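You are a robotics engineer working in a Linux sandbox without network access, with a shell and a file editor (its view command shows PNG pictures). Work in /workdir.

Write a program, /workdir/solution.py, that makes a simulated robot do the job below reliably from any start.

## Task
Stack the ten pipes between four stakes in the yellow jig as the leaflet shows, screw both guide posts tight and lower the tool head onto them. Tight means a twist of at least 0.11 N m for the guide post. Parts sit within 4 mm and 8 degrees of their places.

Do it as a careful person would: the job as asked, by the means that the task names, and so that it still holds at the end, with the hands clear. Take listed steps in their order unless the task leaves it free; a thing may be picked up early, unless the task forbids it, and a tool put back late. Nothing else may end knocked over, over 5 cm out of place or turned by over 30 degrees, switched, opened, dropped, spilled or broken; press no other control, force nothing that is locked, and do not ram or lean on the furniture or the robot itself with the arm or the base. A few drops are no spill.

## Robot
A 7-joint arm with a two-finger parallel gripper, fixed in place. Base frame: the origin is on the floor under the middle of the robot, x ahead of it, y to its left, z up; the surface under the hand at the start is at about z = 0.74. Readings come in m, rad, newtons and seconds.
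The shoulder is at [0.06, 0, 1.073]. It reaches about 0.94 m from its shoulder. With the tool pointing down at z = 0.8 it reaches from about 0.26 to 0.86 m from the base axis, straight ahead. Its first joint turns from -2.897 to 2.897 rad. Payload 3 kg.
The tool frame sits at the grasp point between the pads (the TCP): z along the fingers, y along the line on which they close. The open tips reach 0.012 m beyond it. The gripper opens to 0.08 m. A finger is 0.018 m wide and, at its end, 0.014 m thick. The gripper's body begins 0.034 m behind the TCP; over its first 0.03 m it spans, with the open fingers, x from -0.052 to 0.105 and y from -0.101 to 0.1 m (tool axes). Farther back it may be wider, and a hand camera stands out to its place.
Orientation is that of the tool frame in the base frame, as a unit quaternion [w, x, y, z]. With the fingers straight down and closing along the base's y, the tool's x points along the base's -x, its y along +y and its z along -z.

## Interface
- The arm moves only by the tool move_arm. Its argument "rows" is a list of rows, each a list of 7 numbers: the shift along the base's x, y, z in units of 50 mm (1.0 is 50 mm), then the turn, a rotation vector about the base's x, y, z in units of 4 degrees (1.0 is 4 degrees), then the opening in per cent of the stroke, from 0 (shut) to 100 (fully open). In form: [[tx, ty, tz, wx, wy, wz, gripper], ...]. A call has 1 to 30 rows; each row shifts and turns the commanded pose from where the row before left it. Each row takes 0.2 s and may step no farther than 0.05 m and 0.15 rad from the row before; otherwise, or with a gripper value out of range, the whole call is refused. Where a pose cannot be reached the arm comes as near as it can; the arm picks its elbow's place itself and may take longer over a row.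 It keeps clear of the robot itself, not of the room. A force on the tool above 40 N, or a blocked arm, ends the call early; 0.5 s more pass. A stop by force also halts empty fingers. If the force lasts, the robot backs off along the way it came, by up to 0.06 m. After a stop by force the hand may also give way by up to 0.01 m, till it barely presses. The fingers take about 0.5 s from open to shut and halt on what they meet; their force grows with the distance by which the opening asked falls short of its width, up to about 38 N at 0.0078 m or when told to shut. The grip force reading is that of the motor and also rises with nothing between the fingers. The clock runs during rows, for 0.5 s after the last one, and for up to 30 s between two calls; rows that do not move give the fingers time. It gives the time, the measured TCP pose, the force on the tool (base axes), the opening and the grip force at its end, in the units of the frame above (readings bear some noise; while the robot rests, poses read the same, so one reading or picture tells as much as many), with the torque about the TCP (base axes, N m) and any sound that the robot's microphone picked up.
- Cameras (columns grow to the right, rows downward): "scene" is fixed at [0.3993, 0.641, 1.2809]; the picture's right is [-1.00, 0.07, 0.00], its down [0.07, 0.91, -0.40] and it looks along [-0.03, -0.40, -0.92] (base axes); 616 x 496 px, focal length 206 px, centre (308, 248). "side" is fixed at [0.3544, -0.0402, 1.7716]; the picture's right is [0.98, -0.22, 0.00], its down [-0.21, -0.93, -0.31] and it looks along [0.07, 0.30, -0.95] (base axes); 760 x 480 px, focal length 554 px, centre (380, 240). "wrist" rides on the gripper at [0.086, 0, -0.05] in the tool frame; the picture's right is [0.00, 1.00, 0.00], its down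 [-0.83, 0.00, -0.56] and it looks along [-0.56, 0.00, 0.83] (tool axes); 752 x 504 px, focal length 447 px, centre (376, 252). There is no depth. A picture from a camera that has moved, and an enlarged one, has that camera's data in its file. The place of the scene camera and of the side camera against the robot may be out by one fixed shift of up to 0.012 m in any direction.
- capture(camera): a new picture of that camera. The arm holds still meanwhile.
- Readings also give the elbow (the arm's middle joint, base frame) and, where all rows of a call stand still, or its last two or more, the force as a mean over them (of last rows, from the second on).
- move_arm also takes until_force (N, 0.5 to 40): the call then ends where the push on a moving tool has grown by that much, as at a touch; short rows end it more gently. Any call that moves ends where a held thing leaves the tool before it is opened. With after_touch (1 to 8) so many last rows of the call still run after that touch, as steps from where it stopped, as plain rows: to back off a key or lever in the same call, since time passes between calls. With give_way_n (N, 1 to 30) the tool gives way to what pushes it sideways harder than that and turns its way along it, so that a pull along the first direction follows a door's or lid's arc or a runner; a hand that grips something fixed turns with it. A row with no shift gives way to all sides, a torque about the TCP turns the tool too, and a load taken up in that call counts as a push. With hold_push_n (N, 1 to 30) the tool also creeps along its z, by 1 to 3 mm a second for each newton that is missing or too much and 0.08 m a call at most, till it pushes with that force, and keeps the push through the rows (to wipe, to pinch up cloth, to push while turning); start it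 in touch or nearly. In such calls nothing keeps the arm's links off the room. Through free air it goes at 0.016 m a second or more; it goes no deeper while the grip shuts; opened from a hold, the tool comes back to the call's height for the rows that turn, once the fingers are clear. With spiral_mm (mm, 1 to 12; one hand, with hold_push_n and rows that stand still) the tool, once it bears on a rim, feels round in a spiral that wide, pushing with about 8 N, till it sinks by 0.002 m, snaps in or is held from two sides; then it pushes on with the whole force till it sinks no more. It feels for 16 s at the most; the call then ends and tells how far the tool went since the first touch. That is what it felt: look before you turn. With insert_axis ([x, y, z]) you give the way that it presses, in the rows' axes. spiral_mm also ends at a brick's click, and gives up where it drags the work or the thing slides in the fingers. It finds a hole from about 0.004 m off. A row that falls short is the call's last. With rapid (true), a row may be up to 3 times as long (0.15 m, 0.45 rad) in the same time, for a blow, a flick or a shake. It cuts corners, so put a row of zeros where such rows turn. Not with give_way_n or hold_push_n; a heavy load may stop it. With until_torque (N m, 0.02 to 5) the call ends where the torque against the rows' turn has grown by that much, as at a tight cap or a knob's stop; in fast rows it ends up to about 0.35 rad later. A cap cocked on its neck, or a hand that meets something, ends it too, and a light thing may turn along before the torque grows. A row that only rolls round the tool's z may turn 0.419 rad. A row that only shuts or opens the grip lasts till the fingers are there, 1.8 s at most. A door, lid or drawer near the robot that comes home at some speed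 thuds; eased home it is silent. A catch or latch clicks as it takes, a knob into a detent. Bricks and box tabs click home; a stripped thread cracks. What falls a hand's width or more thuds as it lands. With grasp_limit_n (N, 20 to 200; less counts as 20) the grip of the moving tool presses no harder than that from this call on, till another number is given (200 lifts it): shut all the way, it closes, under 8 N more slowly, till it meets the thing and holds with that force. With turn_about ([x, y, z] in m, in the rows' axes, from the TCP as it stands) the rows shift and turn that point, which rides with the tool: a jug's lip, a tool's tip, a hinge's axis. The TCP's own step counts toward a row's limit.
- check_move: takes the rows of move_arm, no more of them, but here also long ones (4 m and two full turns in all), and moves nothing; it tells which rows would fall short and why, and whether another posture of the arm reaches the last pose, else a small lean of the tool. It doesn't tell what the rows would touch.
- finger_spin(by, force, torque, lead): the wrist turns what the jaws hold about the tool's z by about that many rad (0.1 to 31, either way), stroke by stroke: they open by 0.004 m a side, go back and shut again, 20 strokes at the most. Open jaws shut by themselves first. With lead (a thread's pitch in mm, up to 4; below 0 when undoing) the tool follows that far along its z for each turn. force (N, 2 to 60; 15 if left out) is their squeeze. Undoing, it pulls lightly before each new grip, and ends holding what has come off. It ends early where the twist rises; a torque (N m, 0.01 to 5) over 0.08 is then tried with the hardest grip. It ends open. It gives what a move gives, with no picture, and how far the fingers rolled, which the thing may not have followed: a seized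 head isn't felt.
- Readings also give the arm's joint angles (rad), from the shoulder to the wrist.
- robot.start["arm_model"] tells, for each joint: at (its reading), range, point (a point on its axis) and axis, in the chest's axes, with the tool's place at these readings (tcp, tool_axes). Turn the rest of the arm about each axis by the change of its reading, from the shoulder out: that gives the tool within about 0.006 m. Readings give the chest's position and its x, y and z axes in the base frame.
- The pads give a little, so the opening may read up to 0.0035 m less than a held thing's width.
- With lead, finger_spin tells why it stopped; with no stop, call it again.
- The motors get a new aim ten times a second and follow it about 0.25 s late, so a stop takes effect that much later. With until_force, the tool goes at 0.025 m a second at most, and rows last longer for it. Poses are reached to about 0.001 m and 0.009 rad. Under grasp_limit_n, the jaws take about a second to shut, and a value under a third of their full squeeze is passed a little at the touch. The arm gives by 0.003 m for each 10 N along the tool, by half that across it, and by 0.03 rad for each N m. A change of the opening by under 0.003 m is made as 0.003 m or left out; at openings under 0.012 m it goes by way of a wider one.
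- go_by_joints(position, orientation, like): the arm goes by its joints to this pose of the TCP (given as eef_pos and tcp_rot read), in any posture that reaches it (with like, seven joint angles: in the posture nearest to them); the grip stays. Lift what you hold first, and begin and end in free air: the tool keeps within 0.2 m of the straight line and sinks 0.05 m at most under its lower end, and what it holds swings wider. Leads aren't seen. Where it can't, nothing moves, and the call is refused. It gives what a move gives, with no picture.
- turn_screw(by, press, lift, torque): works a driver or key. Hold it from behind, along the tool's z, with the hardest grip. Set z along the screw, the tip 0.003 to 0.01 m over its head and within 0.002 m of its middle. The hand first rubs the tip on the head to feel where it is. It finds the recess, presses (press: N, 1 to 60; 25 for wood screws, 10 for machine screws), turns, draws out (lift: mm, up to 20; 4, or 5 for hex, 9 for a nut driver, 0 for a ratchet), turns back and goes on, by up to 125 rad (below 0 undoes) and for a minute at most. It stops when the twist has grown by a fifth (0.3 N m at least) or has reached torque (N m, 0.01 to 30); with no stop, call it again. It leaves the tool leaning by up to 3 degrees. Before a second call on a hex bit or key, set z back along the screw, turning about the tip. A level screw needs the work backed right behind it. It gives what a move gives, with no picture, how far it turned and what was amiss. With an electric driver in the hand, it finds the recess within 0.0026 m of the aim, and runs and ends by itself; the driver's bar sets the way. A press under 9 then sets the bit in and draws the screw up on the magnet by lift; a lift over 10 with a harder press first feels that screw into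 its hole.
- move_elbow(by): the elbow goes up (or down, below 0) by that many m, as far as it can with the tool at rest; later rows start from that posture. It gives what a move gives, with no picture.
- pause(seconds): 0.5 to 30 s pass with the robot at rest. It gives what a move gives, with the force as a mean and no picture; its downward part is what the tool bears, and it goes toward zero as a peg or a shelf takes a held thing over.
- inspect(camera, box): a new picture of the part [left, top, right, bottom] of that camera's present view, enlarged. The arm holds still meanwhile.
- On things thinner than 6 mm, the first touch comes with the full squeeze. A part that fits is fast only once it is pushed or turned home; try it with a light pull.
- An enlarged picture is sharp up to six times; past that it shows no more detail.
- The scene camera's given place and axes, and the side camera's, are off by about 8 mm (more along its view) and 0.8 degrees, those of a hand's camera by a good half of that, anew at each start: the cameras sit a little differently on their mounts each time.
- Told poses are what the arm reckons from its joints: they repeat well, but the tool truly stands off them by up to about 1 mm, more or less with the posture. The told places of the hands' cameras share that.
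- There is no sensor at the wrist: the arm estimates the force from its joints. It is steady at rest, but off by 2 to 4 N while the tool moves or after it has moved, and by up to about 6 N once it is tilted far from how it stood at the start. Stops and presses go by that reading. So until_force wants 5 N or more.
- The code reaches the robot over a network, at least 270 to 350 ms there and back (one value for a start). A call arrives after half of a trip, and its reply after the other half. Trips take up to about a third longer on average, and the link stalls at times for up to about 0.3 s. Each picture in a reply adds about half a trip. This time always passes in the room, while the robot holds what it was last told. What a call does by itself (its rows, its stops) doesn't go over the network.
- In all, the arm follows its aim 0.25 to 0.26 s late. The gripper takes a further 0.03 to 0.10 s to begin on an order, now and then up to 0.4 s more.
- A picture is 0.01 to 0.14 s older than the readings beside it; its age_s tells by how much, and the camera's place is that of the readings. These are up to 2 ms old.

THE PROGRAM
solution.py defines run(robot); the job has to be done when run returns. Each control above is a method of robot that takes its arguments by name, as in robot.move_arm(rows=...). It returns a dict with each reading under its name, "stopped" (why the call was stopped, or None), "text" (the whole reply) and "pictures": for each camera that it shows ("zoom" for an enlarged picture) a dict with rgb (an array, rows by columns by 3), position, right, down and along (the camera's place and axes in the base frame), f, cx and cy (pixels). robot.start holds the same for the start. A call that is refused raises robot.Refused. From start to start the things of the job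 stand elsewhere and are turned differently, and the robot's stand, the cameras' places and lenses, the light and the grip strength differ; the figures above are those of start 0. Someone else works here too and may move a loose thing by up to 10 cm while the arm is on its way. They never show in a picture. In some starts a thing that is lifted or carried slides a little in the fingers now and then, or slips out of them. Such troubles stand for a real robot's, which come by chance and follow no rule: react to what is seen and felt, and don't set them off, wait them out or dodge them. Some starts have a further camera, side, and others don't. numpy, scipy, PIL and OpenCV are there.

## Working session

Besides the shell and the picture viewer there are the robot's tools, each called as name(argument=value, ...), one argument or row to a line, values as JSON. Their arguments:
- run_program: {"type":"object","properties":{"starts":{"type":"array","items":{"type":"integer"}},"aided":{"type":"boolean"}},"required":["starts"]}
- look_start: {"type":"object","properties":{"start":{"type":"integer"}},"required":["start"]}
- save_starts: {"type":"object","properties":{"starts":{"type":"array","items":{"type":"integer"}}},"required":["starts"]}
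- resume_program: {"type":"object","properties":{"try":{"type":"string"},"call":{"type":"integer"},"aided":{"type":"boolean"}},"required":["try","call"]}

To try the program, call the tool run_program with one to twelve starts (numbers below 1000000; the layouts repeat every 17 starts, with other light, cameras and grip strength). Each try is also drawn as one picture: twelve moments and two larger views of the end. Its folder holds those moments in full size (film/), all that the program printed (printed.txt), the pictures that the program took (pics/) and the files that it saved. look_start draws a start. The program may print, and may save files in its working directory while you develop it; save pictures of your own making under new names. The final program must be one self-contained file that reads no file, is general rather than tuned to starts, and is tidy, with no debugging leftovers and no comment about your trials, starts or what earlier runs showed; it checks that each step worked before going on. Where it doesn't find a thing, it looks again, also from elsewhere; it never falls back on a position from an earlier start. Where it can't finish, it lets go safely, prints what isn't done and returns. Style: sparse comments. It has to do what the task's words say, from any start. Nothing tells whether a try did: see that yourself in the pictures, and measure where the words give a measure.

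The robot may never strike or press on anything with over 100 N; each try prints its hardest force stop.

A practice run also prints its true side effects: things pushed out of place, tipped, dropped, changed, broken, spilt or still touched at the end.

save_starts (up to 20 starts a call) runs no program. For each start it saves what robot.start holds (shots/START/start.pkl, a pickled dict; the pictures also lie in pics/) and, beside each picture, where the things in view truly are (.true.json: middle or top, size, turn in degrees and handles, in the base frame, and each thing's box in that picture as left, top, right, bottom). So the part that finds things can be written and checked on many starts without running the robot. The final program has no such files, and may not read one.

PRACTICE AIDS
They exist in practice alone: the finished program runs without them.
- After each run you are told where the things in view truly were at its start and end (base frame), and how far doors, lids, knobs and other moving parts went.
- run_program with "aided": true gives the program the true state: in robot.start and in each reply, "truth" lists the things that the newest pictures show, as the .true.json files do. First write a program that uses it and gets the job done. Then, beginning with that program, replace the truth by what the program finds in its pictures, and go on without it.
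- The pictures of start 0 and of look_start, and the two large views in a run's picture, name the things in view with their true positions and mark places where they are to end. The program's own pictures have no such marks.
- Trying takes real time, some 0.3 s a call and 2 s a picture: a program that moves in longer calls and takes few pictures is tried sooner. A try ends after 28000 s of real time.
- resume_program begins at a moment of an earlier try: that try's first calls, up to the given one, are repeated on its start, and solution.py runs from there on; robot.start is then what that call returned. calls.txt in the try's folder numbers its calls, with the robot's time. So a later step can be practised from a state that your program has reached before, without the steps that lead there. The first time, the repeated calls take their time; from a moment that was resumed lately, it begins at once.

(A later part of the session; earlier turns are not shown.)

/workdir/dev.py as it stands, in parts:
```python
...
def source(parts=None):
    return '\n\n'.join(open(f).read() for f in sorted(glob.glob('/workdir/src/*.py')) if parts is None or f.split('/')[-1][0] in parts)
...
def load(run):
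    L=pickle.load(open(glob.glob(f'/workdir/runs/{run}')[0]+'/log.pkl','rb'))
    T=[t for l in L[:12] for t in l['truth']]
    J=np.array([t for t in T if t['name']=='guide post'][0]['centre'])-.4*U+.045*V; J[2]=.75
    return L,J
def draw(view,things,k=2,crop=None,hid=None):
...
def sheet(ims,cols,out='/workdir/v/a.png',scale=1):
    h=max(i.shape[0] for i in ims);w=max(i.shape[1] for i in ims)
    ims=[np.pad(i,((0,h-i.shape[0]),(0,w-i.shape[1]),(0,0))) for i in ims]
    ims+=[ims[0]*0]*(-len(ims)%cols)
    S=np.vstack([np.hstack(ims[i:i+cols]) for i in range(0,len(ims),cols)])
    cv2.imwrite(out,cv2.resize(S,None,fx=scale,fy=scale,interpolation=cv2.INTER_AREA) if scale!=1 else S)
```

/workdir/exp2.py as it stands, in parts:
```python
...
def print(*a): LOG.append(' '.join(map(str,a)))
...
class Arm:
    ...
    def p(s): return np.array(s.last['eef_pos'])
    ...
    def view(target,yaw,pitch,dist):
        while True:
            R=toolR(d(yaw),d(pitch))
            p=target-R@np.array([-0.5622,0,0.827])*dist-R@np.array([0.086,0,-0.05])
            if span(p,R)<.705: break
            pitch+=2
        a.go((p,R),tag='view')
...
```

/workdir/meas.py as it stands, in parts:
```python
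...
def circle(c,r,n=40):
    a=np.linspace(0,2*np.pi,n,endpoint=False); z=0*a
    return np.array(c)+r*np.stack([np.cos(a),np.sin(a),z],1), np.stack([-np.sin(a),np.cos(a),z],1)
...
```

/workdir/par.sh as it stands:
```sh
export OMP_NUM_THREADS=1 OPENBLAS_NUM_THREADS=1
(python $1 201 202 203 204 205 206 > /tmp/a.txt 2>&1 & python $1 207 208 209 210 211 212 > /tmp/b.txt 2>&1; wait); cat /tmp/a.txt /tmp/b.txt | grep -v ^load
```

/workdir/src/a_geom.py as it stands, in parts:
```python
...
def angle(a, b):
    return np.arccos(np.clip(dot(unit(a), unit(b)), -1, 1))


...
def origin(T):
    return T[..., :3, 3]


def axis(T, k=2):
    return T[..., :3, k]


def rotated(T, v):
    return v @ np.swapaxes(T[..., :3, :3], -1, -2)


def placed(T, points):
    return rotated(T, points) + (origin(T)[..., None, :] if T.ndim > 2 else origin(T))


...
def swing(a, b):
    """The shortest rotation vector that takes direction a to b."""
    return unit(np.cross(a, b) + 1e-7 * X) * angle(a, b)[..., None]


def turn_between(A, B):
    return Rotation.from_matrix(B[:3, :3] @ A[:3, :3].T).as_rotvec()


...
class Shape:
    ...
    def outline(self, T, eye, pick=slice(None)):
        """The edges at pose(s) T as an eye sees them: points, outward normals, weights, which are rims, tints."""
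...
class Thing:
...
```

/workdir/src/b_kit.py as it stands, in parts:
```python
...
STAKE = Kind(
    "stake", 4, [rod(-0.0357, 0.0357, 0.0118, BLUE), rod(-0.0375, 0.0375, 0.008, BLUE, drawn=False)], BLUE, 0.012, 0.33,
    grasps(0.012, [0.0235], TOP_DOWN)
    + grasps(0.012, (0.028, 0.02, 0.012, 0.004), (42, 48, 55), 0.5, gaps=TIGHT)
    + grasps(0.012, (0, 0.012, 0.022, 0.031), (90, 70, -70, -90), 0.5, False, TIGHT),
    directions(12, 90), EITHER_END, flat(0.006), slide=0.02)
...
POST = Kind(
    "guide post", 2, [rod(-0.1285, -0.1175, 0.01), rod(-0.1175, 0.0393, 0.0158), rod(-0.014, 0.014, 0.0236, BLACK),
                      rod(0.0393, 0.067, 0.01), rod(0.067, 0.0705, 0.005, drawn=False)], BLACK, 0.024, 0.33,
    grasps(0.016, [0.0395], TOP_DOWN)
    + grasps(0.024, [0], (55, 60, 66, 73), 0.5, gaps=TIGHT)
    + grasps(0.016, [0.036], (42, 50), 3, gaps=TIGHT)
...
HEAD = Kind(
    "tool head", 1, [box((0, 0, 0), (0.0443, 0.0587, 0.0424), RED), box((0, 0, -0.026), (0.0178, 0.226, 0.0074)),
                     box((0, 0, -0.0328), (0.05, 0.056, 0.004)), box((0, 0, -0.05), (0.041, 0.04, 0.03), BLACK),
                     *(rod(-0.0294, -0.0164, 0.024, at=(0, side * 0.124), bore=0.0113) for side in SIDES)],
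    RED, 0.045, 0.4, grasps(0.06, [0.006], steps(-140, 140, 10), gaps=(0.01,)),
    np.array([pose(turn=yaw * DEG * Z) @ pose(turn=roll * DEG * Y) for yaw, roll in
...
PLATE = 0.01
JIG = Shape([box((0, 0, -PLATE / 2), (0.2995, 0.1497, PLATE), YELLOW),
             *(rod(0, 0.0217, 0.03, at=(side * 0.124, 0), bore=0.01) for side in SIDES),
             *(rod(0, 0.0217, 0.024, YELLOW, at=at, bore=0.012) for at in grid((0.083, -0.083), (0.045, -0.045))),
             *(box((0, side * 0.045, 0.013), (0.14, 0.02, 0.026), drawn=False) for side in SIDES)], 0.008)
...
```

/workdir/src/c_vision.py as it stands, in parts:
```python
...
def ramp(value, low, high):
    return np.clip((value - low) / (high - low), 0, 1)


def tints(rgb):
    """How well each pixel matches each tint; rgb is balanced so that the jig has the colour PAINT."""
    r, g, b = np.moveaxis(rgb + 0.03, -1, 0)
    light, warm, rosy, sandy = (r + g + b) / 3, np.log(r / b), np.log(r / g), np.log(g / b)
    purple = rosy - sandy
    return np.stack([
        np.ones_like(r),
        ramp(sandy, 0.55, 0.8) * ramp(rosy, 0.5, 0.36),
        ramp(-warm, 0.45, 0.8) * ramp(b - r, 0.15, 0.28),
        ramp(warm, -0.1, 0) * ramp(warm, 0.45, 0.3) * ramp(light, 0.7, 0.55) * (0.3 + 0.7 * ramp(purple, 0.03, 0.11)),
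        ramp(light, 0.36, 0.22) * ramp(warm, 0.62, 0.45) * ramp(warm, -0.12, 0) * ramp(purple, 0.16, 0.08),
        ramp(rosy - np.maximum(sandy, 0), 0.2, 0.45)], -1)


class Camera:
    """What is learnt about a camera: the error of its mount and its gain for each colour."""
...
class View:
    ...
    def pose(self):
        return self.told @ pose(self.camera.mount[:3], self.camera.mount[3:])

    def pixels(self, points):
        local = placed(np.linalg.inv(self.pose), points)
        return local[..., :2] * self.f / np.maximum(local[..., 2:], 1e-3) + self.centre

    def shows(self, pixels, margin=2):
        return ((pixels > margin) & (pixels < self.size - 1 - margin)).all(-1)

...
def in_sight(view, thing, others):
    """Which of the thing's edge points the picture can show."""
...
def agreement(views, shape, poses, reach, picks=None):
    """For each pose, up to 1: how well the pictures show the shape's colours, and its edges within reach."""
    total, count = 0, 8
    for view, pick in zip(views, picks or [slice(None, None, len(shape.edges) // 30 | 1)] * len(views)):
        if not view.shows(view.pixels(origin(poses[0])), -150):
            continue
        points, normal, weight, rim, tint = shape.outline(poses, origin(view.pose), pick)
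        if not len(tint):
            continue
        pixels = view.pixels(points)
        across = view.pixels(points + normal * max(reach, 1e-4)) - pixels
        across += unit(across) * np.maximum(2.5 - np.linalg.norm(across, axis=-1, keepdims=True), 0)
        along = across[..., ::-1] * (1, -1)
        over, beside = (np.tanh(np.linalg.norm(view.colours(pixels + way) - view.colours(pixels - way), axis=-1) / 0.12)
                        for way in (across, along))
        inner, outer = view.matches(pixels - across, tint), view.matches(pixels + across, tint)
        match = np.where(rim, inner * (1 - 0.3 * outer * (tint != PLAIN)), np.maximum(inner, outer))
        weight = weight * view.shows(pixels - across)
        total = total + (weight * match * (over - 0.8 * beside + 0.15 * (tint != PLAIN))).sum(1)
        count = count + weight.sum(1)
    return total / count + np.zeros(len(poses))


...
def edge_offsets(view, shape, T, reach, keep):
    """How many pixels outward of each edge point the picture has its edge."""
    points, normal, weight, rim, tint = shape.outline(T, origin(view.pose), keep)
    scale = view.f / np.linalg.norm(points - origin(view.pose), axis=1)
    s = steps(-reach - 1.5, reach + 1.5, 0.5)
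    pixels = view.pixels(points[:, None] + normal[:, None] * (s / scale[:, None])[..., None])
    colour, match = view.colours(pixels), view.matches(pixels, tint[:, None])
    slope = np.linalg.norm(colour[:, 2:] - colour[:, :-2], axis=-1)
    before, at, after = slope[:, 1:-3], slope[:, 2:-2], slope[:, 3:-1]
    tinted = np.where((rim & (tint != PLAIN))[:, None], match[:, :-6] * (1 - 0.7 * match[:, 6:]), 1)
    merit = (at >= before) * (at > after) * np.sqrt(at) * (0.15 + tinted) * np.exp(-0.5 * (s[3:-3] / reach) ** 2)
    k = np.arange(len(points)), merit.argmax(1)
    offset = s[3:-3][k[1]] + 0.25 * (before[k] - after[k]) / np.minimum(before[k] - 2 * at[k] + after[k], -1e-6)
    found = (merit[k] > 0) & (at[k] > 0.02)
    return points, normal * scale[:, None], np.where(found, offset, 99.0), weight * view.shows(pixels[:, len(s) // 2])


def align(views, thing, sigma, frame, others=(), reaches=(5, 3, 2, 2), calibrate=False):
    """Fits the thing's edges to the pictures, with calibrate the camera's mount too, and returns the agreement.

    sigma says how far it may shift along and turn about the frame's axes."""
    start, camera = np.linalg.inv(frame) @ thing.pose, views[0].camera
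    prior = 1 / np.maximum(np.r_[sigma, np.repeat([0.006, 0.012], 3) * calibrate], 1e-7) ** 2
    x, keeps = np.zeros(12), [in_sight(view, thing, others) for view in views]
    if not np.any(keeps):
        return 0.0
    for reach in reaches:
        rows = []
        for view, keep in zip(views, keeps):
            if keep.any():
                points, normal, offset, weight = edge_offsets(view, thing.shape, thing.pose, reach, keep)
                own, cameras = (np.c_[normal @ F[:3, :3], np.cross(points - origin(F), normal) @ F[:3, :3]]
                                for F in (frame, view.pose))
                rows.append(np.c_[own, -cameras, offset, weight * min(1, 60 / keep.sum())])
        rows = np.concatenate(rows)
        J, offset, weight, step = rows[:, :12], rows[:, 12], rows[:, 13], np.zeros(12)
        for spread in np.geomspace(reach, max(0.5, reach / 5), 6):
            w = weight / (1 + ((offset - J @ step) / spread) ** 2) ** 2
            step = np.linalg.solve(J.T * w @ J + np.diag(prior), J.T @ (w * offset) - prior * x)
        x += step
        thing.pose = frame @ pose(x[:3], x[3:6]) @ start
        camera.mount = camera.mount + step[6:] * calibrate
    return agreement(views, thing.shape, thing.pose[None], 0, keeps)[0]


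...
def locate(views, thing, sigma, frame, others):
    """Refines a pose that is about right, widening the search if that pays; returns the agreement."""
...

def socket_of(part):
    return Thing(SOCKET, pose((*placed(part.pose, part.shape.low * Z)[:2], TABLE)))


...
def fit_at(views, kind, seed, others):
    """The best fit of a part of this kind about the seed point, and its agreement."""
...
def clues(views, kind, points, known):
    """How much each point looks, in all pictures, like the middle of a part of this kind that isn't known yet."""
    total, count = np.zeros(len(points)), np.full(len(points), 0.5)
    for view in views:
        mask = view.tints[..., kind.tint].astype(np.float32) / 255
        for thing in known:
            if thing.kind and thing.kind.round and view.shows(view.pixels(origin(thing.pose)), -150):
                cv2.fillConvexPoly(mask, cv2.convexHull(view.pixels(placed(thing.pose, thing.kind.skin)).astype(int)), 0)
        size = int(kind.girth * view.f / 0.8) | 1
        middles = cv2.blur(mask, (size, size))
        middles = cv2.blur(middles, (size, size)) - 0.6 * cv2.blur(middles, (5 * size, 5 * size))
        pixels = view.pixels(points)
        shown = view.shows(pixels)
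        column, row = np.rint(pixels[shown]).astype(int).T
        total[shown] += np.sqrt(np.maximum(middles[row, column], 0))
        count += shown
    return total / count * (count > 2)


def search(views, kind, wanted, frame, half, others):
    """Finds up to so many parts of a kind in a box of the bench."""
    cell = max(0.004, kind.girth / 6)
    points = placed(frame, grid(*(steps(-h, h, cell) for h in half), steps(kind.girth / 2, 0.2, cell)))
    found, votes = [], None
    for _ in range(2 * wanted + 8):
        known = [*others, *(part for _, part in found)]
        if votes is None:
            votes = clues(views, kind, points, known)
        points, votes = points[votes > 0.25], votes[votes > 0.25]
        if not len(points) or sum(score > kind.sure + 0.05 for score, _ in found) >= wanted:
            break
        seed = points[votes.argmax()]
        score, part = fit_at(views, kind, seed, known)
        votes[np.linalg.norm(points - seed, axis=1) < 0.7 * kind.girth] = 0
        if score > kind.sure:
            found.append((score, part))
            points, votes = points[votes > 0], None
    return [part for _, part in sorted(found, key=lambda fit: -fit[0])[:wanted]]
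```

```bash
cd /workdir; python - <<'E'
s=open('src/c_vision.py').read()
s=s.replace("size = int(kind.girth * view.f / 0.8) | 1","size = int(0.6 * kind.girth * view.f * -view.pose[2, 2] / (view.pose[2, 3] - TABLE - 0.04)) | 1")
s=s.replace("slice(None, None, len(shape.edges) // 30 | 1)","slice(None, None, min(len(shape.edges) // 40, 7) | 1)")
s=s.replace("""        seed = points[votes.argmax()]
        score, part = fit_at(views, kind, seed, known)
        votes[np.linalg.norm(points - seed, axis=1) < 0.7 * kind.girth] = 0
""","""        near = np.linalg.norm(points - points[votes.argmax()], axis=1) < 0.7 * kind.girth
        score, part = fit_at(views, kind, np.average(points[near], 0, votes[near] ** 4), known)
        votes[near] = 0
""")
s=s.replace("(0.3 + 0.7 * ramp(purple, 0.03, 0.11))","(0.5 + 0.5 * ramp(purple, 0.0, 0.08))")
open('src/c_vision.py','w').write(s)
s=open('src/b_kit.py').read()
s=s.replace("RED, 0.045, 0.4,","RED, 0.055, 0.35,")
open('src/b_kit.py','w').write(s)
E
sh par.sh t_search.py
```

```text
201 pi 10 t2.6 ok 0.39 0.53 no 0 0.00 e2.2 | st 4 t1.4 ok 0.47 0.59 no 0 0.00 e1.8 | to 1 t0.5 ok 0.53 0.53 no 0 0.00 e0.3 | gu 2 t1.5 ok 0.38 0.41 no 0 0.00 e1.6
202 pi 10 t2.3 ok 0.46 0.58 no 0 0.00 e2.2 | st 4 t1.4 ok 0.53 0.64 no 0 0.00 e1.1 | to 1 t0.5 ok 0.47 0.47 no 0 0.00 e1.9 | gu 2 t1.3 ok 0.42 0.44 no 0 0.00 e1.6
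203 pi 10 t2.2 ok 0.47 0.61 no 0 0.00 e1.5 | st 4 t1.4 ok 0.54 0.64 no 0 0.00 e0.9 | to 1 t0.6 ok 0.47 0.47 no 0 0.00 e0.9 | gu 2 t1.3 ok 0.40 0.45 no 0 0.00 e0.5
204 pi 10 t3.2 ok 0.45 0.57 no 0 0.00 e2.4 | st 4 t1.4 ok 0.54 0.60 no 0 0.00 e1.2 | to 1 t0.9 ok 0.45 0.45 no 0 0.00 e0.6 | gu 2 t1.8 ok 0.39 0.44 no 1 0.11 e1.4
205 pi 10 t3.2 ok 0.43 0.56 no 0 0.00 e2.4 | st 4 t1.4 ok 0.47 0.64 no 0 0.00 e0.8 | to 1 t0.8 ok 0.50 0.50 no 0 0.00 e0.4 | gu 2 t1.2 ok 0.43 0.44 no 0 0.00 e2.4
206 pi 10 t2.3 ok 0.44 0.53 no 0 0.00 e2.8 | st 4 t1.7 ok 0.41 0.59 no 0 0.00 e0.8 | to 1 t0.5 ok 0.49 0.49 no 0 0.00 e1.9 | gu 2 t1.6 ok 0.45 0.46 no 1 0.24 e1.5
207 pi 10 t2.5 ok 0.44 0.56 no 0 0.00 e1.2 | st 4 t1.5 ok 0.48 0.62 no 0 0.00 e0.6 | to 1 t0.9 ok 0.48 0.48 no 0 0.00 e0.9 | gu 2 t1.5 ok 0.42 0.42 no 0 0.00 e1.5
208 pi 10 t2.2 ok 0.45 0.57 no 0 0.00 e1.4 | st 4 t1.4 ok 0.51 0.61 no 0 0.00 e1.3 | to 1 t0.9 ok 0.53 0.53 no 0 0.00 e0.4 | gu 2 t1.4 ok 0.41 0.42 no 0 0.00 e0.7
209 pi 10 t2.5 ok 0.45 0.52 no 0 0.00 e2.2 | st 4 t1.4 ok 0.48 0.64 no 0 0.00 e1.1 | to 1 t0.5 ok 0.49 0.49 no 0 0.00 e0.7 | gu 2 t1.1 ok 0.44 0.45 no 0 0.00 e1.4
210 pi 10 t2.2 ok 0.48 0.57 no 0 0.00 e1.9 | st 4 t1.6 ok 0.39 0.60 no 0 0.00 e1.2 | to 1 t0.9 ok 0.50 0.50 no 0 0.00 e0.6 | gu 2 t1.1 ok 0.45 0.46 no 0 0.00 e0.8
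211 pi 10 t2.6 ok 0.45 0.54 no 0 0.00 e1.5 | st 4 t1.3 ok 0.52 0.58 no 0 0.00 e1.2 | to 1 t0.9 ok 0.46 0.46 no 0 0.00 e1.1 | gu 2 t1.4 ok 0.39 0.42 no 0 0.00 e0.6
212 pi 10 t2.5 ok 0.46 0.56 no 0 0.00 e2.2 | st 4 t1.7 ok 0.39 0.57 no 0 0.00 e1.3 | to 1 t0.5 ok 0.48 0.48 no 0 0.00 e0.5 | gu 2 t1.1 ok 0.45 0.48 no 0 0.00 e0.9
```

```bash
cd /workdir; sed -i 's/BLACK, 0.024, 0.33,/BLACK, 0.024, 0.3,/' src/b_kit.py; cat > t_lost.py <<'E'
from dev import *
exec(source('abc'))
cal=pickle.load(open('cal.pkl','rb'))
ims=[]
for r in cal:
    if r[:3]!='008': continue
    L,J=load(r); cam=Camera(); cam.mount=cal[r][0]
    v=View(L[2]['pic'],cam,380); cam.light=(np.median(v.rgb[v.tints[...,YELLOW]>200],0)/PAINT).astype('f4')
    jig=Thing(JIG,cal[r][1]); F=jig.pose@pose(-PLATE*Z)
    idx=[i for i,l in enumerate(L) if l['tag']=='lost']
    for i in idx[::3]:
        tag=L[i-1]['tag']; k=STAKE if 'stake' in tag else POST if 'post' in tag else HEAD
        views=[View(l['pic'],cam,380) for l in L[i:i+3]]
        t0=time.time(); f=search(views,k,min(k.count,2),F,(.55,.3),[jig])
        tr=[np.array(t['centre']) for l in L[i:i+3] for t in l['truth'] if k.name in t['name']]
        print(r[-3:],k.name,'%.1f'%(time.time()-t0),[('%.2f'%agreement(views,k.shape,p.pose[None],0)[0],(min((placed(p.pose,(k.shape.low+k.shape.high)/2)-tr),key=np.linalg.norm)*1000).round(1),axis(p.pose).round(2)) for p in f])
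        ims.append(draw(views[1],f,1,(100,0,650,380)))
sheet(ims,3)
E
python t_lost.py
```

```text
201 guide post 4.0 [('0.36', array([ 402.7, -339.5,   -7.7]), array([-0.01,  0.  ,  1.  ]))]
202 stake 0.8 [('0.70', array([0.6, 0.4, 0.9]), array([ 0.75, -0.64, -0.14])), ('0.46', array([1. , 0.7, 1.5]), array([-0., -0.,  1.]))]
202 tool head 0.2 [('0.45', array([2.1, 0.3, 0.2]), array([-0.65, -0.75, -0.07]))]
206 guide post 0.8 [('0.33', array([ 144. , -132.4,   97.6]), array([-0., -0.,  1.])), ('0.37', array([-0.5,  2.3,  0.2]), array([-0.59,  0.81,  0.06]))]
207 guide post 3.7 [('0.38', array([ 402.2, -339.4,   -8.6]), array([-0.,  0.,  1.]))]
209 guide post 0.9 [('0.36', array([194.4, -90. ,  87.6]), array([-0., -0.,  1.])), ('0.38', array([0.1, 0.6, 0.6]), array([-0.38,  0.89,  0.23]))]
```

View /workdir/v/a.png

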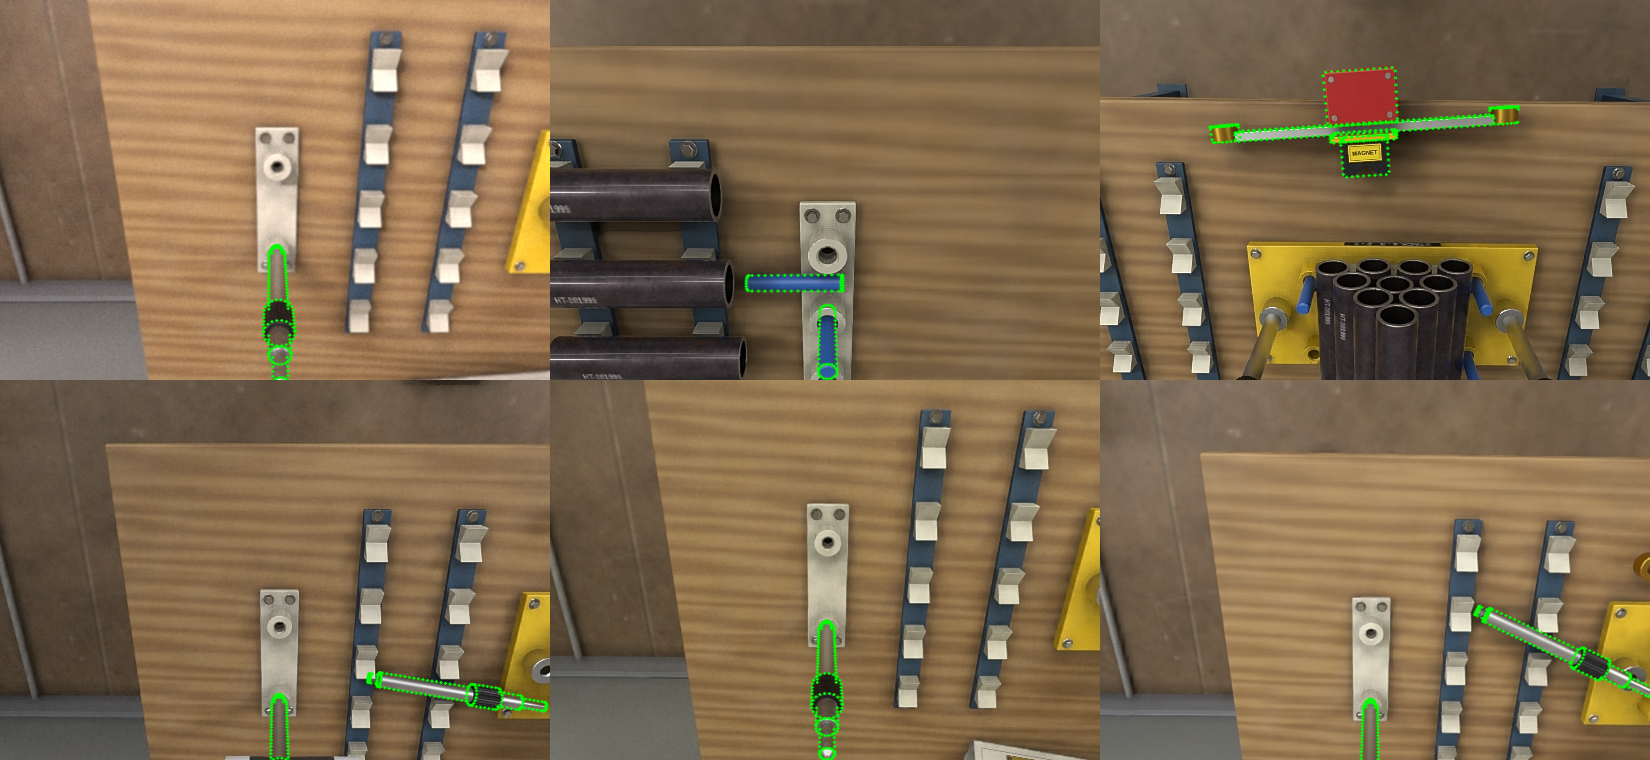

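```bash
cd /workdir; cat > t_hand.py <<'E'
from dev import *
exec(source('abc'))
import collections
cal=pickle.load(open('cal.pkl','rb'))
E=collections.defaultdict(list); rng=np.random.default_rng(0)
for r in cal:
    if r[-3:] not in sys.argv[1:]: continue
    L,J=load(r); cam=Camera(); cam.mount=cal[r][0]
    v=View(L[2]['pic'],cam,380); cam.light=(np.median(v.rgb[v.tints[...,YELLOW]>200],0)/PAINT).astype('f4')
    jig=Thing(JIG,cal[r][1]); F=jig.pose@pose(-PLATE*Z)
    for l in L:
        tag=l['tag']
        if not(tag.endswith('held') or tag.endswith('src')): continue
        k={'st':STAKE,'pi':PIPE,'po':POST,'he':HEAD}[tag[:2]]
        q=l['rot']; T=pose(l['pos'],Rotation.from_quat([*q[1:],q[0]]).as_rotvec())
        tr=[t for t in l['truth'] if k.name in t['name']]
        if not tr: continue
        view=View(l['pic'],cam,380)
        aim=origin(T)+(axis(T)*.05 if 'src' in tag else 0)
        t=min(tr,key=lambda t:np.linalg.norm(np.array(t['centre'])-aim)); c=np.array(t['centre'])
        if np.linalg.norm((c-aim)[:2])>.04: continue
        off={STAKE:0,PIPE:0,POST:.0285,HEAD:.022}[k]; c=c+off*Z
        if k is PIPE: R=swing(Z,U if 'src' in tag else axis(T,0))
        elif k is HEAD: R=Z*np.arctan2(T[1,0],T[0,0])
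        else: R=0*Z
        if 'src' in tag:
            p=Thing(k.shape,pose(c+rng.normal(0,.0015,3)*(1,1,.5),R),k)
            others=[socket_of(p)] if k in(STAKE,POST) else []
            s=locate([view],p,np.r_[.004,.004,.0005,np.array([.3,.3,2 if k in(PIPE,HEAD) else 0])*DEG],pose(origin(p.pose)),others)
            E[tag].append([*rotated(np.linalg.inv(T),origin(p.pose)-c)*1000,s])
        else:
            if l['width']<.005: continue
            nom=origin(T)+{STAKE:-.0235*Z,PIPE:.0045*axis(T),POST:-.0395*Z,HEAD:-.008*Z}[k]
            p=Thing(k.shape,pose(nom,R),k)
            s=locate([view],p,np.r_[.0015 if k is not PIPE else .003,.0005,.002,np.array([.3,1.5,.3])*DEG],T,[])
            Ti=np.linalg.inv(T)
            E[tag+'nom'].append([*rotated(Ti,nom-c)*1000,0]); E[tag].append([*rotated(Ti,origin(p.pose)-c)*1000,s,angle(axis(p.pose),axis(pose(nom,R)))/DEG])
            j=Thing(JIG,jig.pose); s=align([view],j,np.r_[.002,.002,.0003,0,0,.003],j.pose,[p])
            E['jig'+tag].append([*rotated(Ti,origin(j.pose)-J)*1000,s]); E['jig0'].append([*rotated(Ti,origin(jig.pose)-J)*1000,0])
pickle.dump(dict(E),open('/tmp/E%s.pkl'%sys.argv[1],'wb'))
E
sh par.sh t_hand.py; python - <<'E'
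import pickle,numpy as np
np.set_printoptions(precision=2,suppress=True,linewidth=170)
A,B=[pickle.load(open(f'/tmp/E{n}.pkl','rb')) for n in(201,207)]
for k in sorted(A):
    e=np.array(A[k]+B.get(k,[])); print(k.ljust(13),len(e),'mean',e.mean(0),'sd',e.std(0),'max',abs(e).max(0),'minscore %.2f'%e[:,3].min())
E
```

```text
headheld      11 mean [-0.47 -0.16  0.83  0.55  0.33] sd [0.64 0.63 0.54 0.05 0.15] max [1.41 1.35 2.03 0.63 0.58] minscore 0.46
headheldnom   11 mean [-0.06 -0.16  0.65  0.  ] sd [0.54 0.58 0.38 0.  ] max [1.13 1.06 1.3  0.  ] minscore 0.00
headsrc       12 mean [-0.15 -0.12  0.05  0.56] sd [0.73 0.69 0.43 0.03] max [1.49 1.1  0.74 0.6 ] minscore 0.51
jig0          188 mean [ 0.1  -0.28 -1.46  0.  ] sd [0.62 0.69 0.44 0.  ] max [1.55 1.94 2.1  0.  ] minscore 0.00
jigheadheld   11 mean [ 0.26 -0.06 -1.49  0.2 ] sd [0.54 0.9  0.47 0.04] max [1.24 1.6  2.12 0.26] minscore 0.13
jigpipeheld   120 mean [-0.03 -0.28 -1.49  0.23] sd [0.63 0.83 0.43 0.08] max [1.71 2.18 2.18 0.4 ] minscore 0.01
jigpostheld   10 mean [ 0.17 -0.16 -1.45  0.32] sd [0.57 0.68 0.44 0.02] max [1.04 1.4  2.1  0.36] minscore 0.29
jigstakeheld  47 mean [ 0.09 -0.18 -1.5   0.56] sd [0.64 0.81 0.42 0.04] max [1.69 2.11 2.17 0.62] minscore 0.41
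pipeheld      120 mean [-1.18 -0.07  0.22  0.35  2.06] sd [1.94 0.8  3.27 0.07 4.07] max [ 8.22  2.32 14.68  0.54 16.71] minscore 0.19
pipeheldnom   120 mean [-0.4  -0.09 -0.33  0.  ] sd [0.91 0.63 0.73 0.  ] max [3.83 2.07 2.3  0.  ] minscore 0.00
pipesrc       120 mean [0.42 0.01 1.64 0.37] sd [3.63 0.84 1.56 0.07] max [21.53  2.54  6.35  0.51] minscore 0.22
postheld      10 mean [-1.   -0.33 -0.84  0.41  0.78] sd [1.45 0.54 1.62 0.03 1.  ] max [4.34 1.09 3.6  0.47 3.2 ] minscore 0.37
postheldnom   10 mean [ 0.03  0.02 -0.76  0.  ] sd [0.68 0.41 0.34 0.  ] max [1.2  1.08 1.4  0.  ] minscore 0.00
postsrc       12 mean [-0.99 -0.19  0.75  0.48] sd [0.87 0.71 0.88 0.02] max [2.26 1.37 2.2  0.51] minscore 0.43
stakeheld     47 mean [-5.53 -0.19 10.23  0.3   2.88] sd [3.12 0.85 5.02 0.08 2.12] max [12.07  1.84 20.84  0.54  7.94] minscore 0.19
stakeheldnom  47 mean [-0.02 -0.26 -0.25  0.  ] sd [0.56 0.55 0.53 0.  ] max [1.56 1.55 1.9  0.  ] minscore 0.00
stakesrc      48 mean [-7.49 -0.06  0.26  0.44] sd [6.46 0.99 1.03 0.1 ] max [16.47  1.95  2.88  0.64] minscore 0.23
```

```bash
cd /workdir; python - <<'E'
s=open('t_hand.py').read()
s=s.replace("E[tag].append([*rotated(np.linalg.inv(T),origin(p.pose)-c)*1000,s])","E[tag].append([*rotated(np.linalg.inv(T),origin(p.pose)-c)*1000,s]); show(tag,view,p,c,R)")
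s=s.replace("            Ti=np.linalg.inv(T)\n","            Ti=np.linalg.inv(T); show(tag,view,p,c,R)\n")
s=s.replace("for r in cal:","""import os; ims=[]; cnt=collections.Counter()
def show(tag,view,p,c,R):
    e=np.linalg.norm(origin(p.pose)-c)
    if os.environ.get('S') and e>.004 and cnt[tag]<2:
        cnt[tag]+=1; im=draw(view,[p],1); print(tag,e)
        for q in view.pixels(p.shape.outline(pose(c,R),origin(view.pose))[0]): cv2.circle(im,tuple(np.rint(q).astype(int).tolist()),1,(0,0,255),-1)
        ims.append(im[:,180:570])
for r in cal:""",1)
s+="if ims: sheet(ims,4)\n"
open('t_hand.py','w').write(s)
E
S=1 python t_hand.py 201 202 203
```

```text
stakeheld 0.017602945114988024
stakeheld 0.01302048766154708
stakesrc 0.004077338882347402
pipesrc 0.004530443470339313
stakesrc 0.013921379285150415
pipesrc 0.004982790003356802
pipeheld 0.006405345068780469
pipeheld 0.00454836554446846
```

View /workdir/v/a.png

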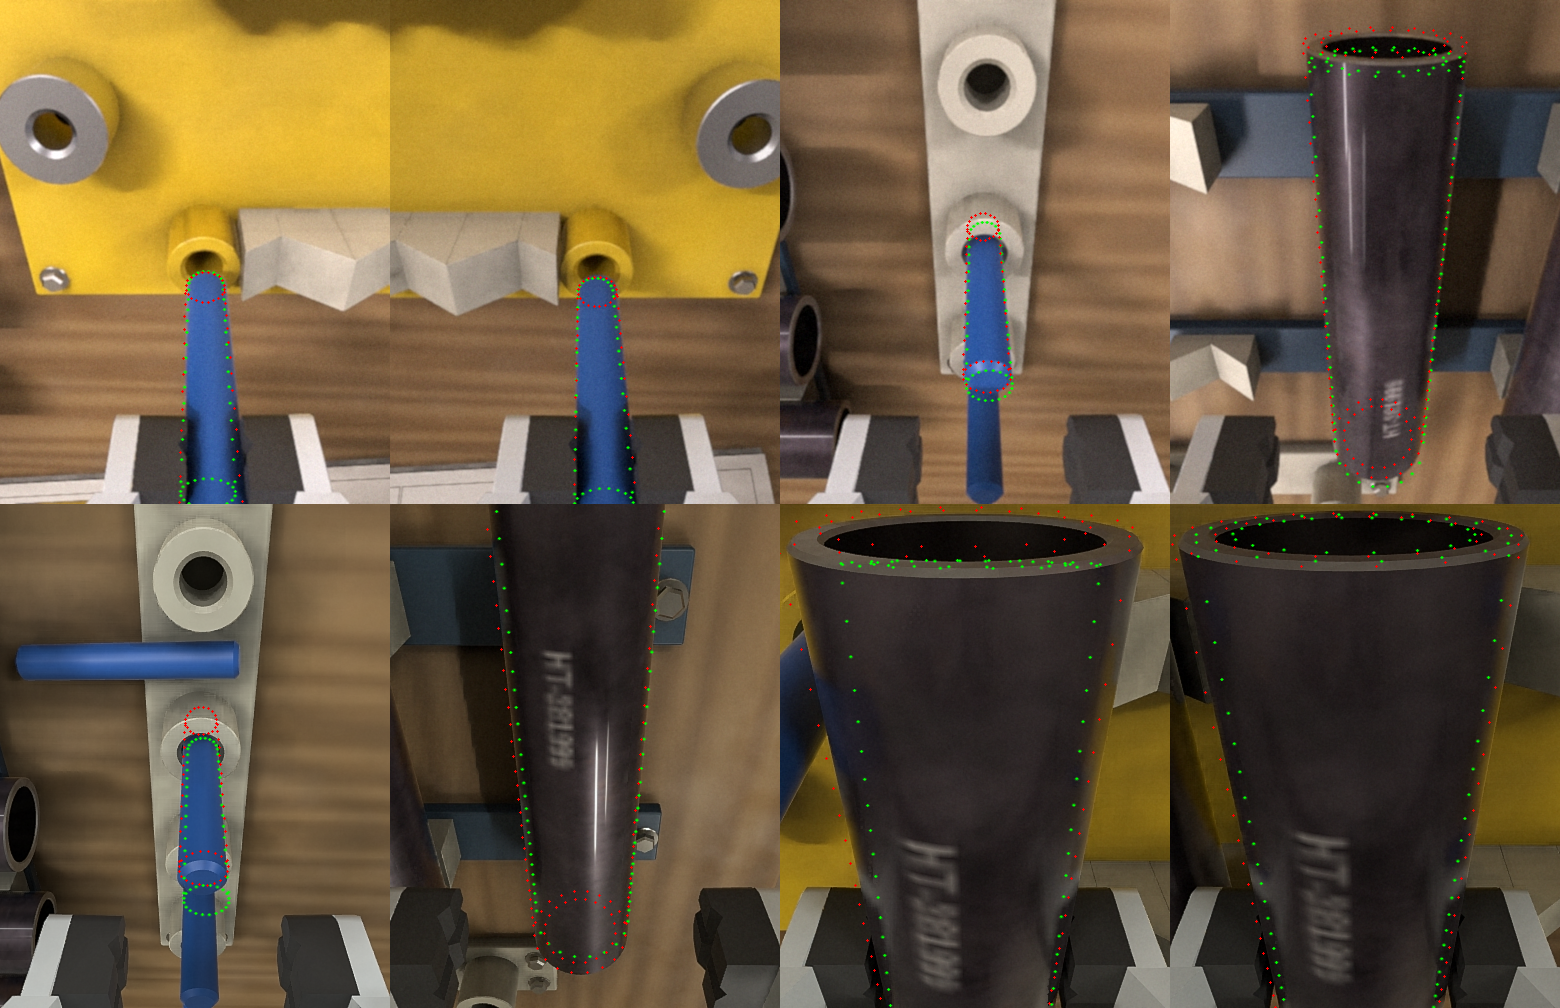

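```bash
cd /workdir; python - <<'E'
s=open('src/c_vision.py').read()
s=s.replace('''    """How many pixels outward of each edge point the picture has its edge."""''','''    """How far outward of each edge point the picture has its edge, in pixels (or 0.5 mm, if that is more)."""''')
s=s.replace("scale = view.f / np.linalg.norm(points - origin(view.pose), axis=1)","scale = np.minimum(view.f / np.linalg.norm(points - origin(view.pose), axis=1), 2000)")
s=s.replace("""    return points, normal * scale[:, None], np.where(found, offset, 99.0), weight * view.shows(pixels[:, len(s) // 2])""","""    weight = weight * view.shows(pixels[:, len(s) // 2]) * min(1, 30 / len(points))
    return points, normal * scale[:, None], rim, np.where(found, offset, 99.0), weight""")
a=s.index('def align'); b=s.index('def socket_of')
s=s[:a]+'''def align(views, thing, sigma, frame, others=(), reaches=(6, 4, 3, 2), calibrate=False):
    """Fits the thing's edges to the pictures, with calibrate the camera's mount too, and returns the agreement.

    sigma says how far it may shift along and turn about the frame's axes. Its outline may look a little thin or fat."""
    start, camera = np.linalg.inv(frame) @ thing.pose, views[0].camera
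    prior = 1 / np.maximum(np.r_[sigma, np.repeat([0.006, 0.012], 3) * calibrate, 1], 1e-7) ** 2
    x, keeps = np.zeros(13), [in_sight(view, thing, others) for view in views]
    if not np.any(keeps):
        return 0.0
    for reach in reaches:
        rows = []
        for view, keep in zip(views, keeps):
            if keep.any():
                points, normal, rim, offset, weight = edge_offsets(view, thing.shape, thing.pose, reach, keep)
                own, cameras = (np.c_[normal @ F[:3, :3], np.cross(points - origin(F), normal) @ F[:3, :3]]
                                for F in (frame, view.pose))
                rows.append(np.c_[own, -cameras, rim, offset - rim * x[12], weight])
        rows = np.concatenate(rows)
        J, offset, weight, step = rows[:, :13], rows[:, 13], rows[:, 14], np.zeros(13)
        for spread in np.geomspace(reach, max(0.7, reach / 5), 6):
            w = weight / (1 + ((offset - J @ step) / spread) ** 2) ** 2
            step = np.linalg.solve(J.T * w @ J + np.diag(prior), J.T @ (w * offset) - prior * x)
        x += step
        thing.pose = frame @ pose(x[:3], x[3:6]) @ start
        camera.mount = camera.mount + step[6:12] * calibrate
    return agreement(views, thing.shape, thing.pose[None], 0.001, keeps)[0]


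def spread(shift, turn):
    return np.r_[shift * np.ones(3), turn * np.ones(3) * DEG]


'''+s[b:]
open('src/c_vision.py','w').write(s)
s=open('t_hand.py').read()
s=s.replace("locate(","align(").replace("(1,1,.5)","(.7,.7,.3)").replace("np.r_[.004,.004,.0005,","np.r_[.002,.002,.0005,").replace("np.r_[.0015 if k is not PIPE else .003,.0005,.002,","np.r_[.0007 if k is not PIPE else .002,.0007,.001,")
open('t_hand.py','w').write(s)
E
cat > rep.py <<'E'
import pickle,numpy as np
np.set_printoptions(precision=2,suppress=True,linewidth=170)
A,B=[pickle.load(open(f'/tmp/E{n}.pkl','rb')) for n in(201,207)]
for k in sorted(A):
    e=np.array(A[k]+B.get(k,[])); print(k.ljust(13),len(e),'mean',e.mean(0),'sd',e.std(0),'max',abs(e).max(0),'minscore %.2f'%e[:,3].min())
E
cat t_cal.py
```

```text
from dev import *
exec(source('ac'))
JIG=Shape([box((0,0,-.005),(.3,.15,.01),YELLOW)]+[rod(0,.022,.03,at=(s*.124,0),bore=.0105) for s in(1,-1)]+[rod(0,.0215,.024,YELLOW,at=(s*.083,t*.045),bore=.0125) for s in(1,-1) for t in (1,-1)]+[box((0,t*.045,.013),(.14,.02,.026),drawn=False) for t in(1,-1)],.008)
out={}
for d in sorted(glob.glob('runs/00[78]*')):
    L,J=load(d[5:]); cam=Camera(); t0=time.time()
    vs=[View(l['pic'],cam,385) for l in L if l['tag']=='jig']
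    jig=Thing(JIG,pose(J+[.004,-.003,0],[0,0,-44*DEG]))
    q=align(vs,jig,[.02,.02,.003,0,0,.1],(20,14,10,6),calibrate=True)
    q=align(vs,jig,[.02,.02,.003,0,0,.1],(4,3,2,2,2),calibrate=True)
    print(d[-3:],round(q,2),(origin(jig.pose)-J)*1000,np.degrees(turn_between(pose(turn=[0,0,-45*DEG]),jig.pose))[2].round(2),(cam.mount[:3]*1000).round(1),np.degrees(cam.mount[3:]).round(2),round(time.time()-t0,1))
    out[d[5:]]=(cam.mount,jig.pose)
pickle.dump(out,open('cal.pkl','wb'))
sheet([draw(v,[jig],1.25,hid=hidden) for v in vs],2)
```

```bash
cd /workdir; cat > t_cal.py <<'E'
from dev import *
exec(source('abc'))
out={}; E=[]
for d in sorted(glob.glob('runs/00[78]*')):
    L,J=load(d[5:]); cam=Camera(); t0=time.time()
    v=View(L[2]['pic'],cam,380); cam.light=(np.median(v.rgb[v.tints[...,YELLOW]>200],0)/PAINT).astype('f4')
    vs=[View(l['pic'],cam,385) for l in L if l['tag']=='jig']
    jig=Thing(JIG,pose(J+[.004,-.003,0],[0,0,-44*DEG]))
    for reaches in((20,14,10,6),(4,3,2,2,2)): q=align(vs,jig,np.array([.02,.02,ZS:=float(sys.argv[1]),0,0,.1]),jig.pose,(),reaches,True)
    E.append([q,*(origin(jig.pose)-J)*1000,np.degrees(turn_between(pose(turn=[0,0,-45*DEG]),jig.pose))[2]])
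    out[d[5:]]=(cam.mount,jig.pose)
E=np.array(E); print(E.mean(0),E.std(0),abs(E).max(0),E[:,0].min())
pickle.dump(out,open('cal.pkl','wb'))
E
python t_cal.py .003;  sh par.sh t_hand.py; python rep.py;  sh par.sh t_search.py
```

```text
[ 0.6218  0.1203 -0.2685  1.3298 -0.1223] [0.0199 0.7044 0.7137 0.4589 0.1504] [0.6556 1.5712 2.0753 2.274  0.3507] 0.5800766181656966
headheld      11 mean [-0.1  -0.14  0.74  0.51  0.25] sd [0.52 0.66 0.54 0.02 0.11] max [1.16 1.28 1.67 0.54 0.38] minscore 0.46
headheldnom   11 mean [-0.06 -0.16  0.65  0.  ] sd [0.54 0.58 0.38 0.  ] max [1.13 1.06 1.3  0.  ] minscore 0.00
headsrc       12 mean [ 0.07 -0.06 -0.02  0.54] sd [0.73 0.64 0.37 0.05] max [1.5  1.07 0.59 0.59] minscore 0.42
jig0          188 mean [ 0.09 -0.27 -1.23  0.  ] sd [0.61 0.69 0.43 0.  ] max [1.55 1.82 1.92 0.  ] minscore 0.00
jigheadheld   11 mean [ 0.22 -0.06 -1.23  0.2 ] sd [0.56 0.87 0.44 0.04] max [1.13 1.39 1.83 0.26] minscore 0.13
jigpipeheld   120 mean [-0.01 -0.29 -1.25  0.22] sd [0.67 0.8  0.43 0.08] max [2.35 1.91 2.03 0.39] minscore 0.01
jigpostheld   10 mean [ 0.11 -0.18 -1.21  0.32] sd [0.58 0.67 0.42 0.02] max [0.97 1.34 1.78 0.37] minscore 0.29
jigstakeheld  47 mean [ 0.11 -0.2  -1.25  0.54] sd [0.62 0.8  0.42 0.04] max [1.57 2.03 1.85 0.61] minscore 0.41
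pipeheld      120 mean [-0.03 -0.08 -0.38  0.36  0.31] sd [0.72 0.68 0.71 0.05 0.2 ] max [3.75 1.87 2.34 0.53 1.03] minscore 0.17
pipeheldnom   120 mean [-0.4  -0.09 -0.33  0.  ] sd [0.91 0.63 0.73 0.  ] max [3.83 2.07 2.3  0.  ] minscore 0.00
pipesrc       120 mean [-0.1   0.02 -0.03  0.36] sd [0.8  0.6  0.41 0.08] max [1.99 1.94 0.93 0.51] minscore 0.09
postheld      10 mean [-0.26 -0.44 -1.03  0.42  0.34] sd [0.56 0.57 0.29 0.02 0.2 ] max [1.21 1.17 1.63 0.46 0.69] minscore 0.38
postheldnom   10 mean [ 0.03  0.02 -0.76  0.  ] sd [0.68 0.41 0.34 0.  ] max [1.2  1.08 1.4  0.  ] minscore 0.00
postsrc       12 mean [-0.59 -0.2   0.26  0.46] sd [0.66 0.72 0.52 0.03] max [1.75 1.32 1.25 0.52] minscore 0.40
stakeheld     47 mean [ 0.32 -0.15 -0.07  0.3   0.68] sd [0.52 0.72 0.49 0.06 0.4 ] max [2.08 1.73 1.29 0.43 1.58] minscore 0.18
stakeheldnom  47 mean [-0.02 -0.26 -0.25  0.  ] sd [0.56 0.55 0.53 0.  ] max [1.56 1.55 1.9  0.  ] minscore 0.00
stakesrc      48 mean [-0.81 -0.17 -0.07  0.5 ] sd [0.86 0.73 0.36 0.05] max [2.58 1.84 0.71 0.6 ] minscore 0.39
201 pi 10 t2.5 ok 0.40 0.53 no 0 0.00 e2.0 | st 4 t1.3 ok 0.46 0.59 no 0 0.00 e1.6 | to 1 t0.5 ok 0.53 0.53 no 0 0.00 e0.2 | gu 2 t1.3 ok 0.37 0.39 no 0 0.00 e1.3
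202 pi 10 t2.3 ok 0.47 0.59 no 0 0.00 e2.0 | st 4 t1.3 ok 0.53 0.64 no 0 0.00 e1.2 | to 1 t0.4 ok 0.47 0.47 no 0 0.00 e1.9 | gu 2 t1.3 ok 0.41 0.44 no 1 0.25 e1.6
203 pi 10 t2.0 ok 0.48 0.60 no 0 0.00 e1.4 | st 4 t1.3 ok 0.54 0.64 no 0 0.00 e0.9 | to 1 t0.5 ok 0.47 0.47 no 0 0.00 e0.8 | gu 2 t1.2 ok 0.39 0.44 no 0 0.00 e0.5
204 pi 10 t2.7 ok 0.45 0.56 no 0 0.00 e2.0 | st 4 t1.3 ok 0.54 0.59 no 0 0.00 e1.3 | to 1 t0.8 ok 0.45 0.45 no 0 0.00 e0.5 | gu 2 t1.8 ok 0.39 0.42 no 1 0.14 e1.3
205 pi 10 t2.7 ok 0.43 0.56 no 0 0.00 e2.5 | st 4 t1.2 ok 0.46 0.64 no 0 0.00 e1.0 | to 1 t0.7 ok 0.49 0.49 no 0 0.00 e0.4 | gu 2 t1.0 ok 0.43 0.43 no 0 0.00 e2.3
206 pi 10 t1.8 ok 0.45 0.55 no 0 0.00 e2.1 | st 4 t1.3 ok 0.41 0.58 no 0 0.00 e0.9 | to 1 t0.4 ok 0.49 0.49 no 0 0.00 e1.7 | gu 2 t1.2 ok 0.44 0.46 no 1 0.23 e1.5
207 pi 10 t2.3 ok 0.44 0.57 no 0 0.00 e1.4 | st 4 t1.3 ok 0.48 0.62 no 0 0.00 e0.6 | to 1 t0.8 ok 0.48 0.48 no 0 0.00 e0.9 | gu 2 t1.1 ok 0.41 0.42 no 0 0.00 e1.6
208 pi 10 t2.1 ok 0.46 0.58 no 0 0.00 e2.1 | st 4 t1.3 ok 0.51 0.61 no 0 0.00 e1.4 | to 1 t0.8 ok 0.53 0.53 no 0 0.00 e0.5 | gu 2 t1.1 ok 0.41 0.42 no 0 0.00 e0.4
209 pi 10 t2.9 ok 0.45 0.52 no 1 0.11 e2.3 | st 4 t1.3 ok 0.48 0.64 no 0 0.00 e1.2 | to 1 t0.5 ok 0.49 0.49 no 0 0.00 e0.5 | gu 2 t1.0 ok 0.44 0.44 no 0 0.00 e1.3
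210 pi 10 t2.0 ok 0.49 0.56 no 0 0.00 e2.2 | st 4 t1.5 ok 0.38 0.61 no 0 0.00 e1.5 | to 1 t0.8 ok 0.50 0.50 no 0 0.00 e0.5 | gu 2 t1.1 ok 0.45 0.45 no 0 0.00 e0.7
211 pi 10 t2.5 ok 0.46 0.55 no 0 0.00 e1.6 | st 4 t1.3 ok 0.52 0.59 no 0 0.00 e1.1 | to 1 t0.8 ok 0.47 0.47 no 0 0.00 e1.2 | gu 2 t1.4 ok 0.39 0.40 no 1 0.24 e0.6
212 pi 10 t1.9 ok 0.47 0.56 no 0 0.00 e2.5 | st 4 t1.4 ok 0.39 0.56 no 0 0.00 e1.7 | to 1 t0.4 ok 0.48 0.48 no 0 0.00 e0.4 | gu 2 t1.0 ok 0.45 0.48 no 0 0.00 e0.9
```

```bash
cd /workdir; ls runs/008_start203; grep -h -A1 "spin z" runs/008_start203/log.txt runs/008_start205/log.txt | cut -c1-700 | head -12; python - <<'E'
import pickle,glob
s=pickle.load(open('shots/0/start.pkl','rb')); print(s.keys()); print([ (j['range']) for j in s['arm_model']['joints']] if 'joints' in s['arm_model'] else s['arm_model']); print(s['pictures'].keys(), s['pictures']['wrist'].keys())
L=pickle.load(open('runs/008_start203/log.pkl','rb'))
for l in L:
    if l['tag'] in('posttight','end'): print(l['tag'],l['pos'],[t for t in l['truth'] if 'post' in t['name'] or 'head' in t['name']])
E
```

```text
calls.txt
film
film.png
log.pkl
log.txt
pics
printed.txt
solution.py
spin z 0.9293 415.4 F [0.6, -0.1, 0.6] w 0.0255 0.0 the twist at the wrist rose to the torque asked for 
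['fingers rolled: 18.797', 'strokes: 8', 'stopped: the twist at the wrist rose to the torque asked for']
--
spin z 0.9309 508.7 F [0.0, -0.3, -1.0] w 0.0258 0.1 the twist at the wrist rose to the torque asked for 
['fingers rolled: 18.797', 'strokes: 9', 'stopped: the twist at the wrist rose to the torque asked for']
--
spin z 0.9318 389.6 F [0.5, -0.4, -0.3] w 0.0255 0.2  
['chest axes: [[1.0, 0.0, 0.0], [0.0, 1.0, 0.0], [0.0, 0.0, 1.0]]', 'fingers rolled: 17.453', 'strokes: 7']
spin z 0.9318 410.2 F [1.3, 0.4, -0.7] w 0.0255 0.1 the twist at the wrist rose to the torque asked for 
['fingers rolled: 1.134', 'strokes: 3', 'stopped: the twist at the wrist rose to the torque asked for']
--
spin z 0.9336 508.4 F [1.1, 0.4, -0.7] w 0.0255 0.0 the twist at the wrist rose to the torque asked for 
dict_keys(['stopped', 'text', 'time', 'eef_pos', 'tcp_rot', 'contact_force', 'ft_torque', 'width', 'gripper_force', 'joint angles', 'elbow', 'chest position', 'chest axes', 'pictures', 'arm_model'])
{'at': [1.09676, -0.12357, 0.00332, 2.13349, -0.00035, 1.13167, 1.10148], 'range': [[-2.86234, 2.86234], [-1.72788, 1.72788], [-2.86234, 2.86234], [0.10472, 3.03687], [-2.86234, 2.86234], [-0.57596, 3.12414], [-3.64774, 2.07694]], 'point': [[0.06, 0.0, 0.0], [0.06, 0.0, 0.0], [0.0422, -0.0346, 0.3136], [0.0794, 0.0383, 0.3238], [0.2529, 0.3793, 0.2351], [0.2529, 0.3793, 0.2351], [0.2929, 0.4577, 0.1281]], 'axis': [[0.0, 0.0, 1.0], [-0.8897, 0.4565, 0.0], [-0.0562, -0.1096, 0.9924], [-0.8912, 0.4535, -0.0004], [0.4106, 0.8066, -0.4252], [-0.8913, 0.4534, -0.0007], [0.0006, -0.0004, -1.0]], 'slides': [False, False, False, False, False, False, False], 'tcp': [0.2929, 0.4577, 0.0281], 'tool_axes': [[-1.0, 0.0012, -0.0006], [0.0012, 1.0, -0.0004], [0.0006, -0.0004, -1.0]]}
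dict_keys(['scene', 'wrist', 'side']) dict_keys(['position', 'right', 'down', 'along', 'f', 'cx', 'cy', 'age_s', 'rgb'])
posttight [0.3888, 0.4805, 0.9293] [{'name': 'red tool head', 'centre': [0.404, 0.312, 0.783], 'size': [0.272, 0.05, 0.087], 'yaw': 144.0, 'tilt': 0, 'foot_top_z': [0.74, 0.827]}, {'name': 'guide post', 'centre': [0.39, 0.48, 0.862], 'size': [0.024, 0.024, 0.199], 'yaw': -37.0, 'tilt': 0, 'foot_top_z': [0.762, 0.961]}]
posttight [0.5644, 0.3053, 0.9309] [{'name': 'red tool head', 'centre': [0.404, 0.312, 0.783], 'size': [0.272, 0.05, 0.087], 'yaw': 144.0, 'tilt': 0, 'foot_top_z': [0.74, 0.827]}, {'name': 'guide post', 'centre': [0.39, 0.48, 0.862], 'size': [0.024, 0.024, 0.199], 'yaw': -37.0, 'tilt': 0, 'foot_top_z': [0.762, 0.961]}]
end [0.3574, 0.2726, 1.053] [{'name': 'red tool head', 'centre': [0.477, 0.392, 0.94], 'size': [0.272, 0.05, 0.087], 'yaw': 135.0, 'tilt': 0, 'foot_top_z': [0.896, 0.983]}, {'name': 'guide post', 'centre': [0.39, 0.48, 0.862], 'size': [0.024, 0.024, 0.199], 'yaw': -37.0, 'tilt': 0, 'foot_top_z': [0.762, 0.961]}]
```

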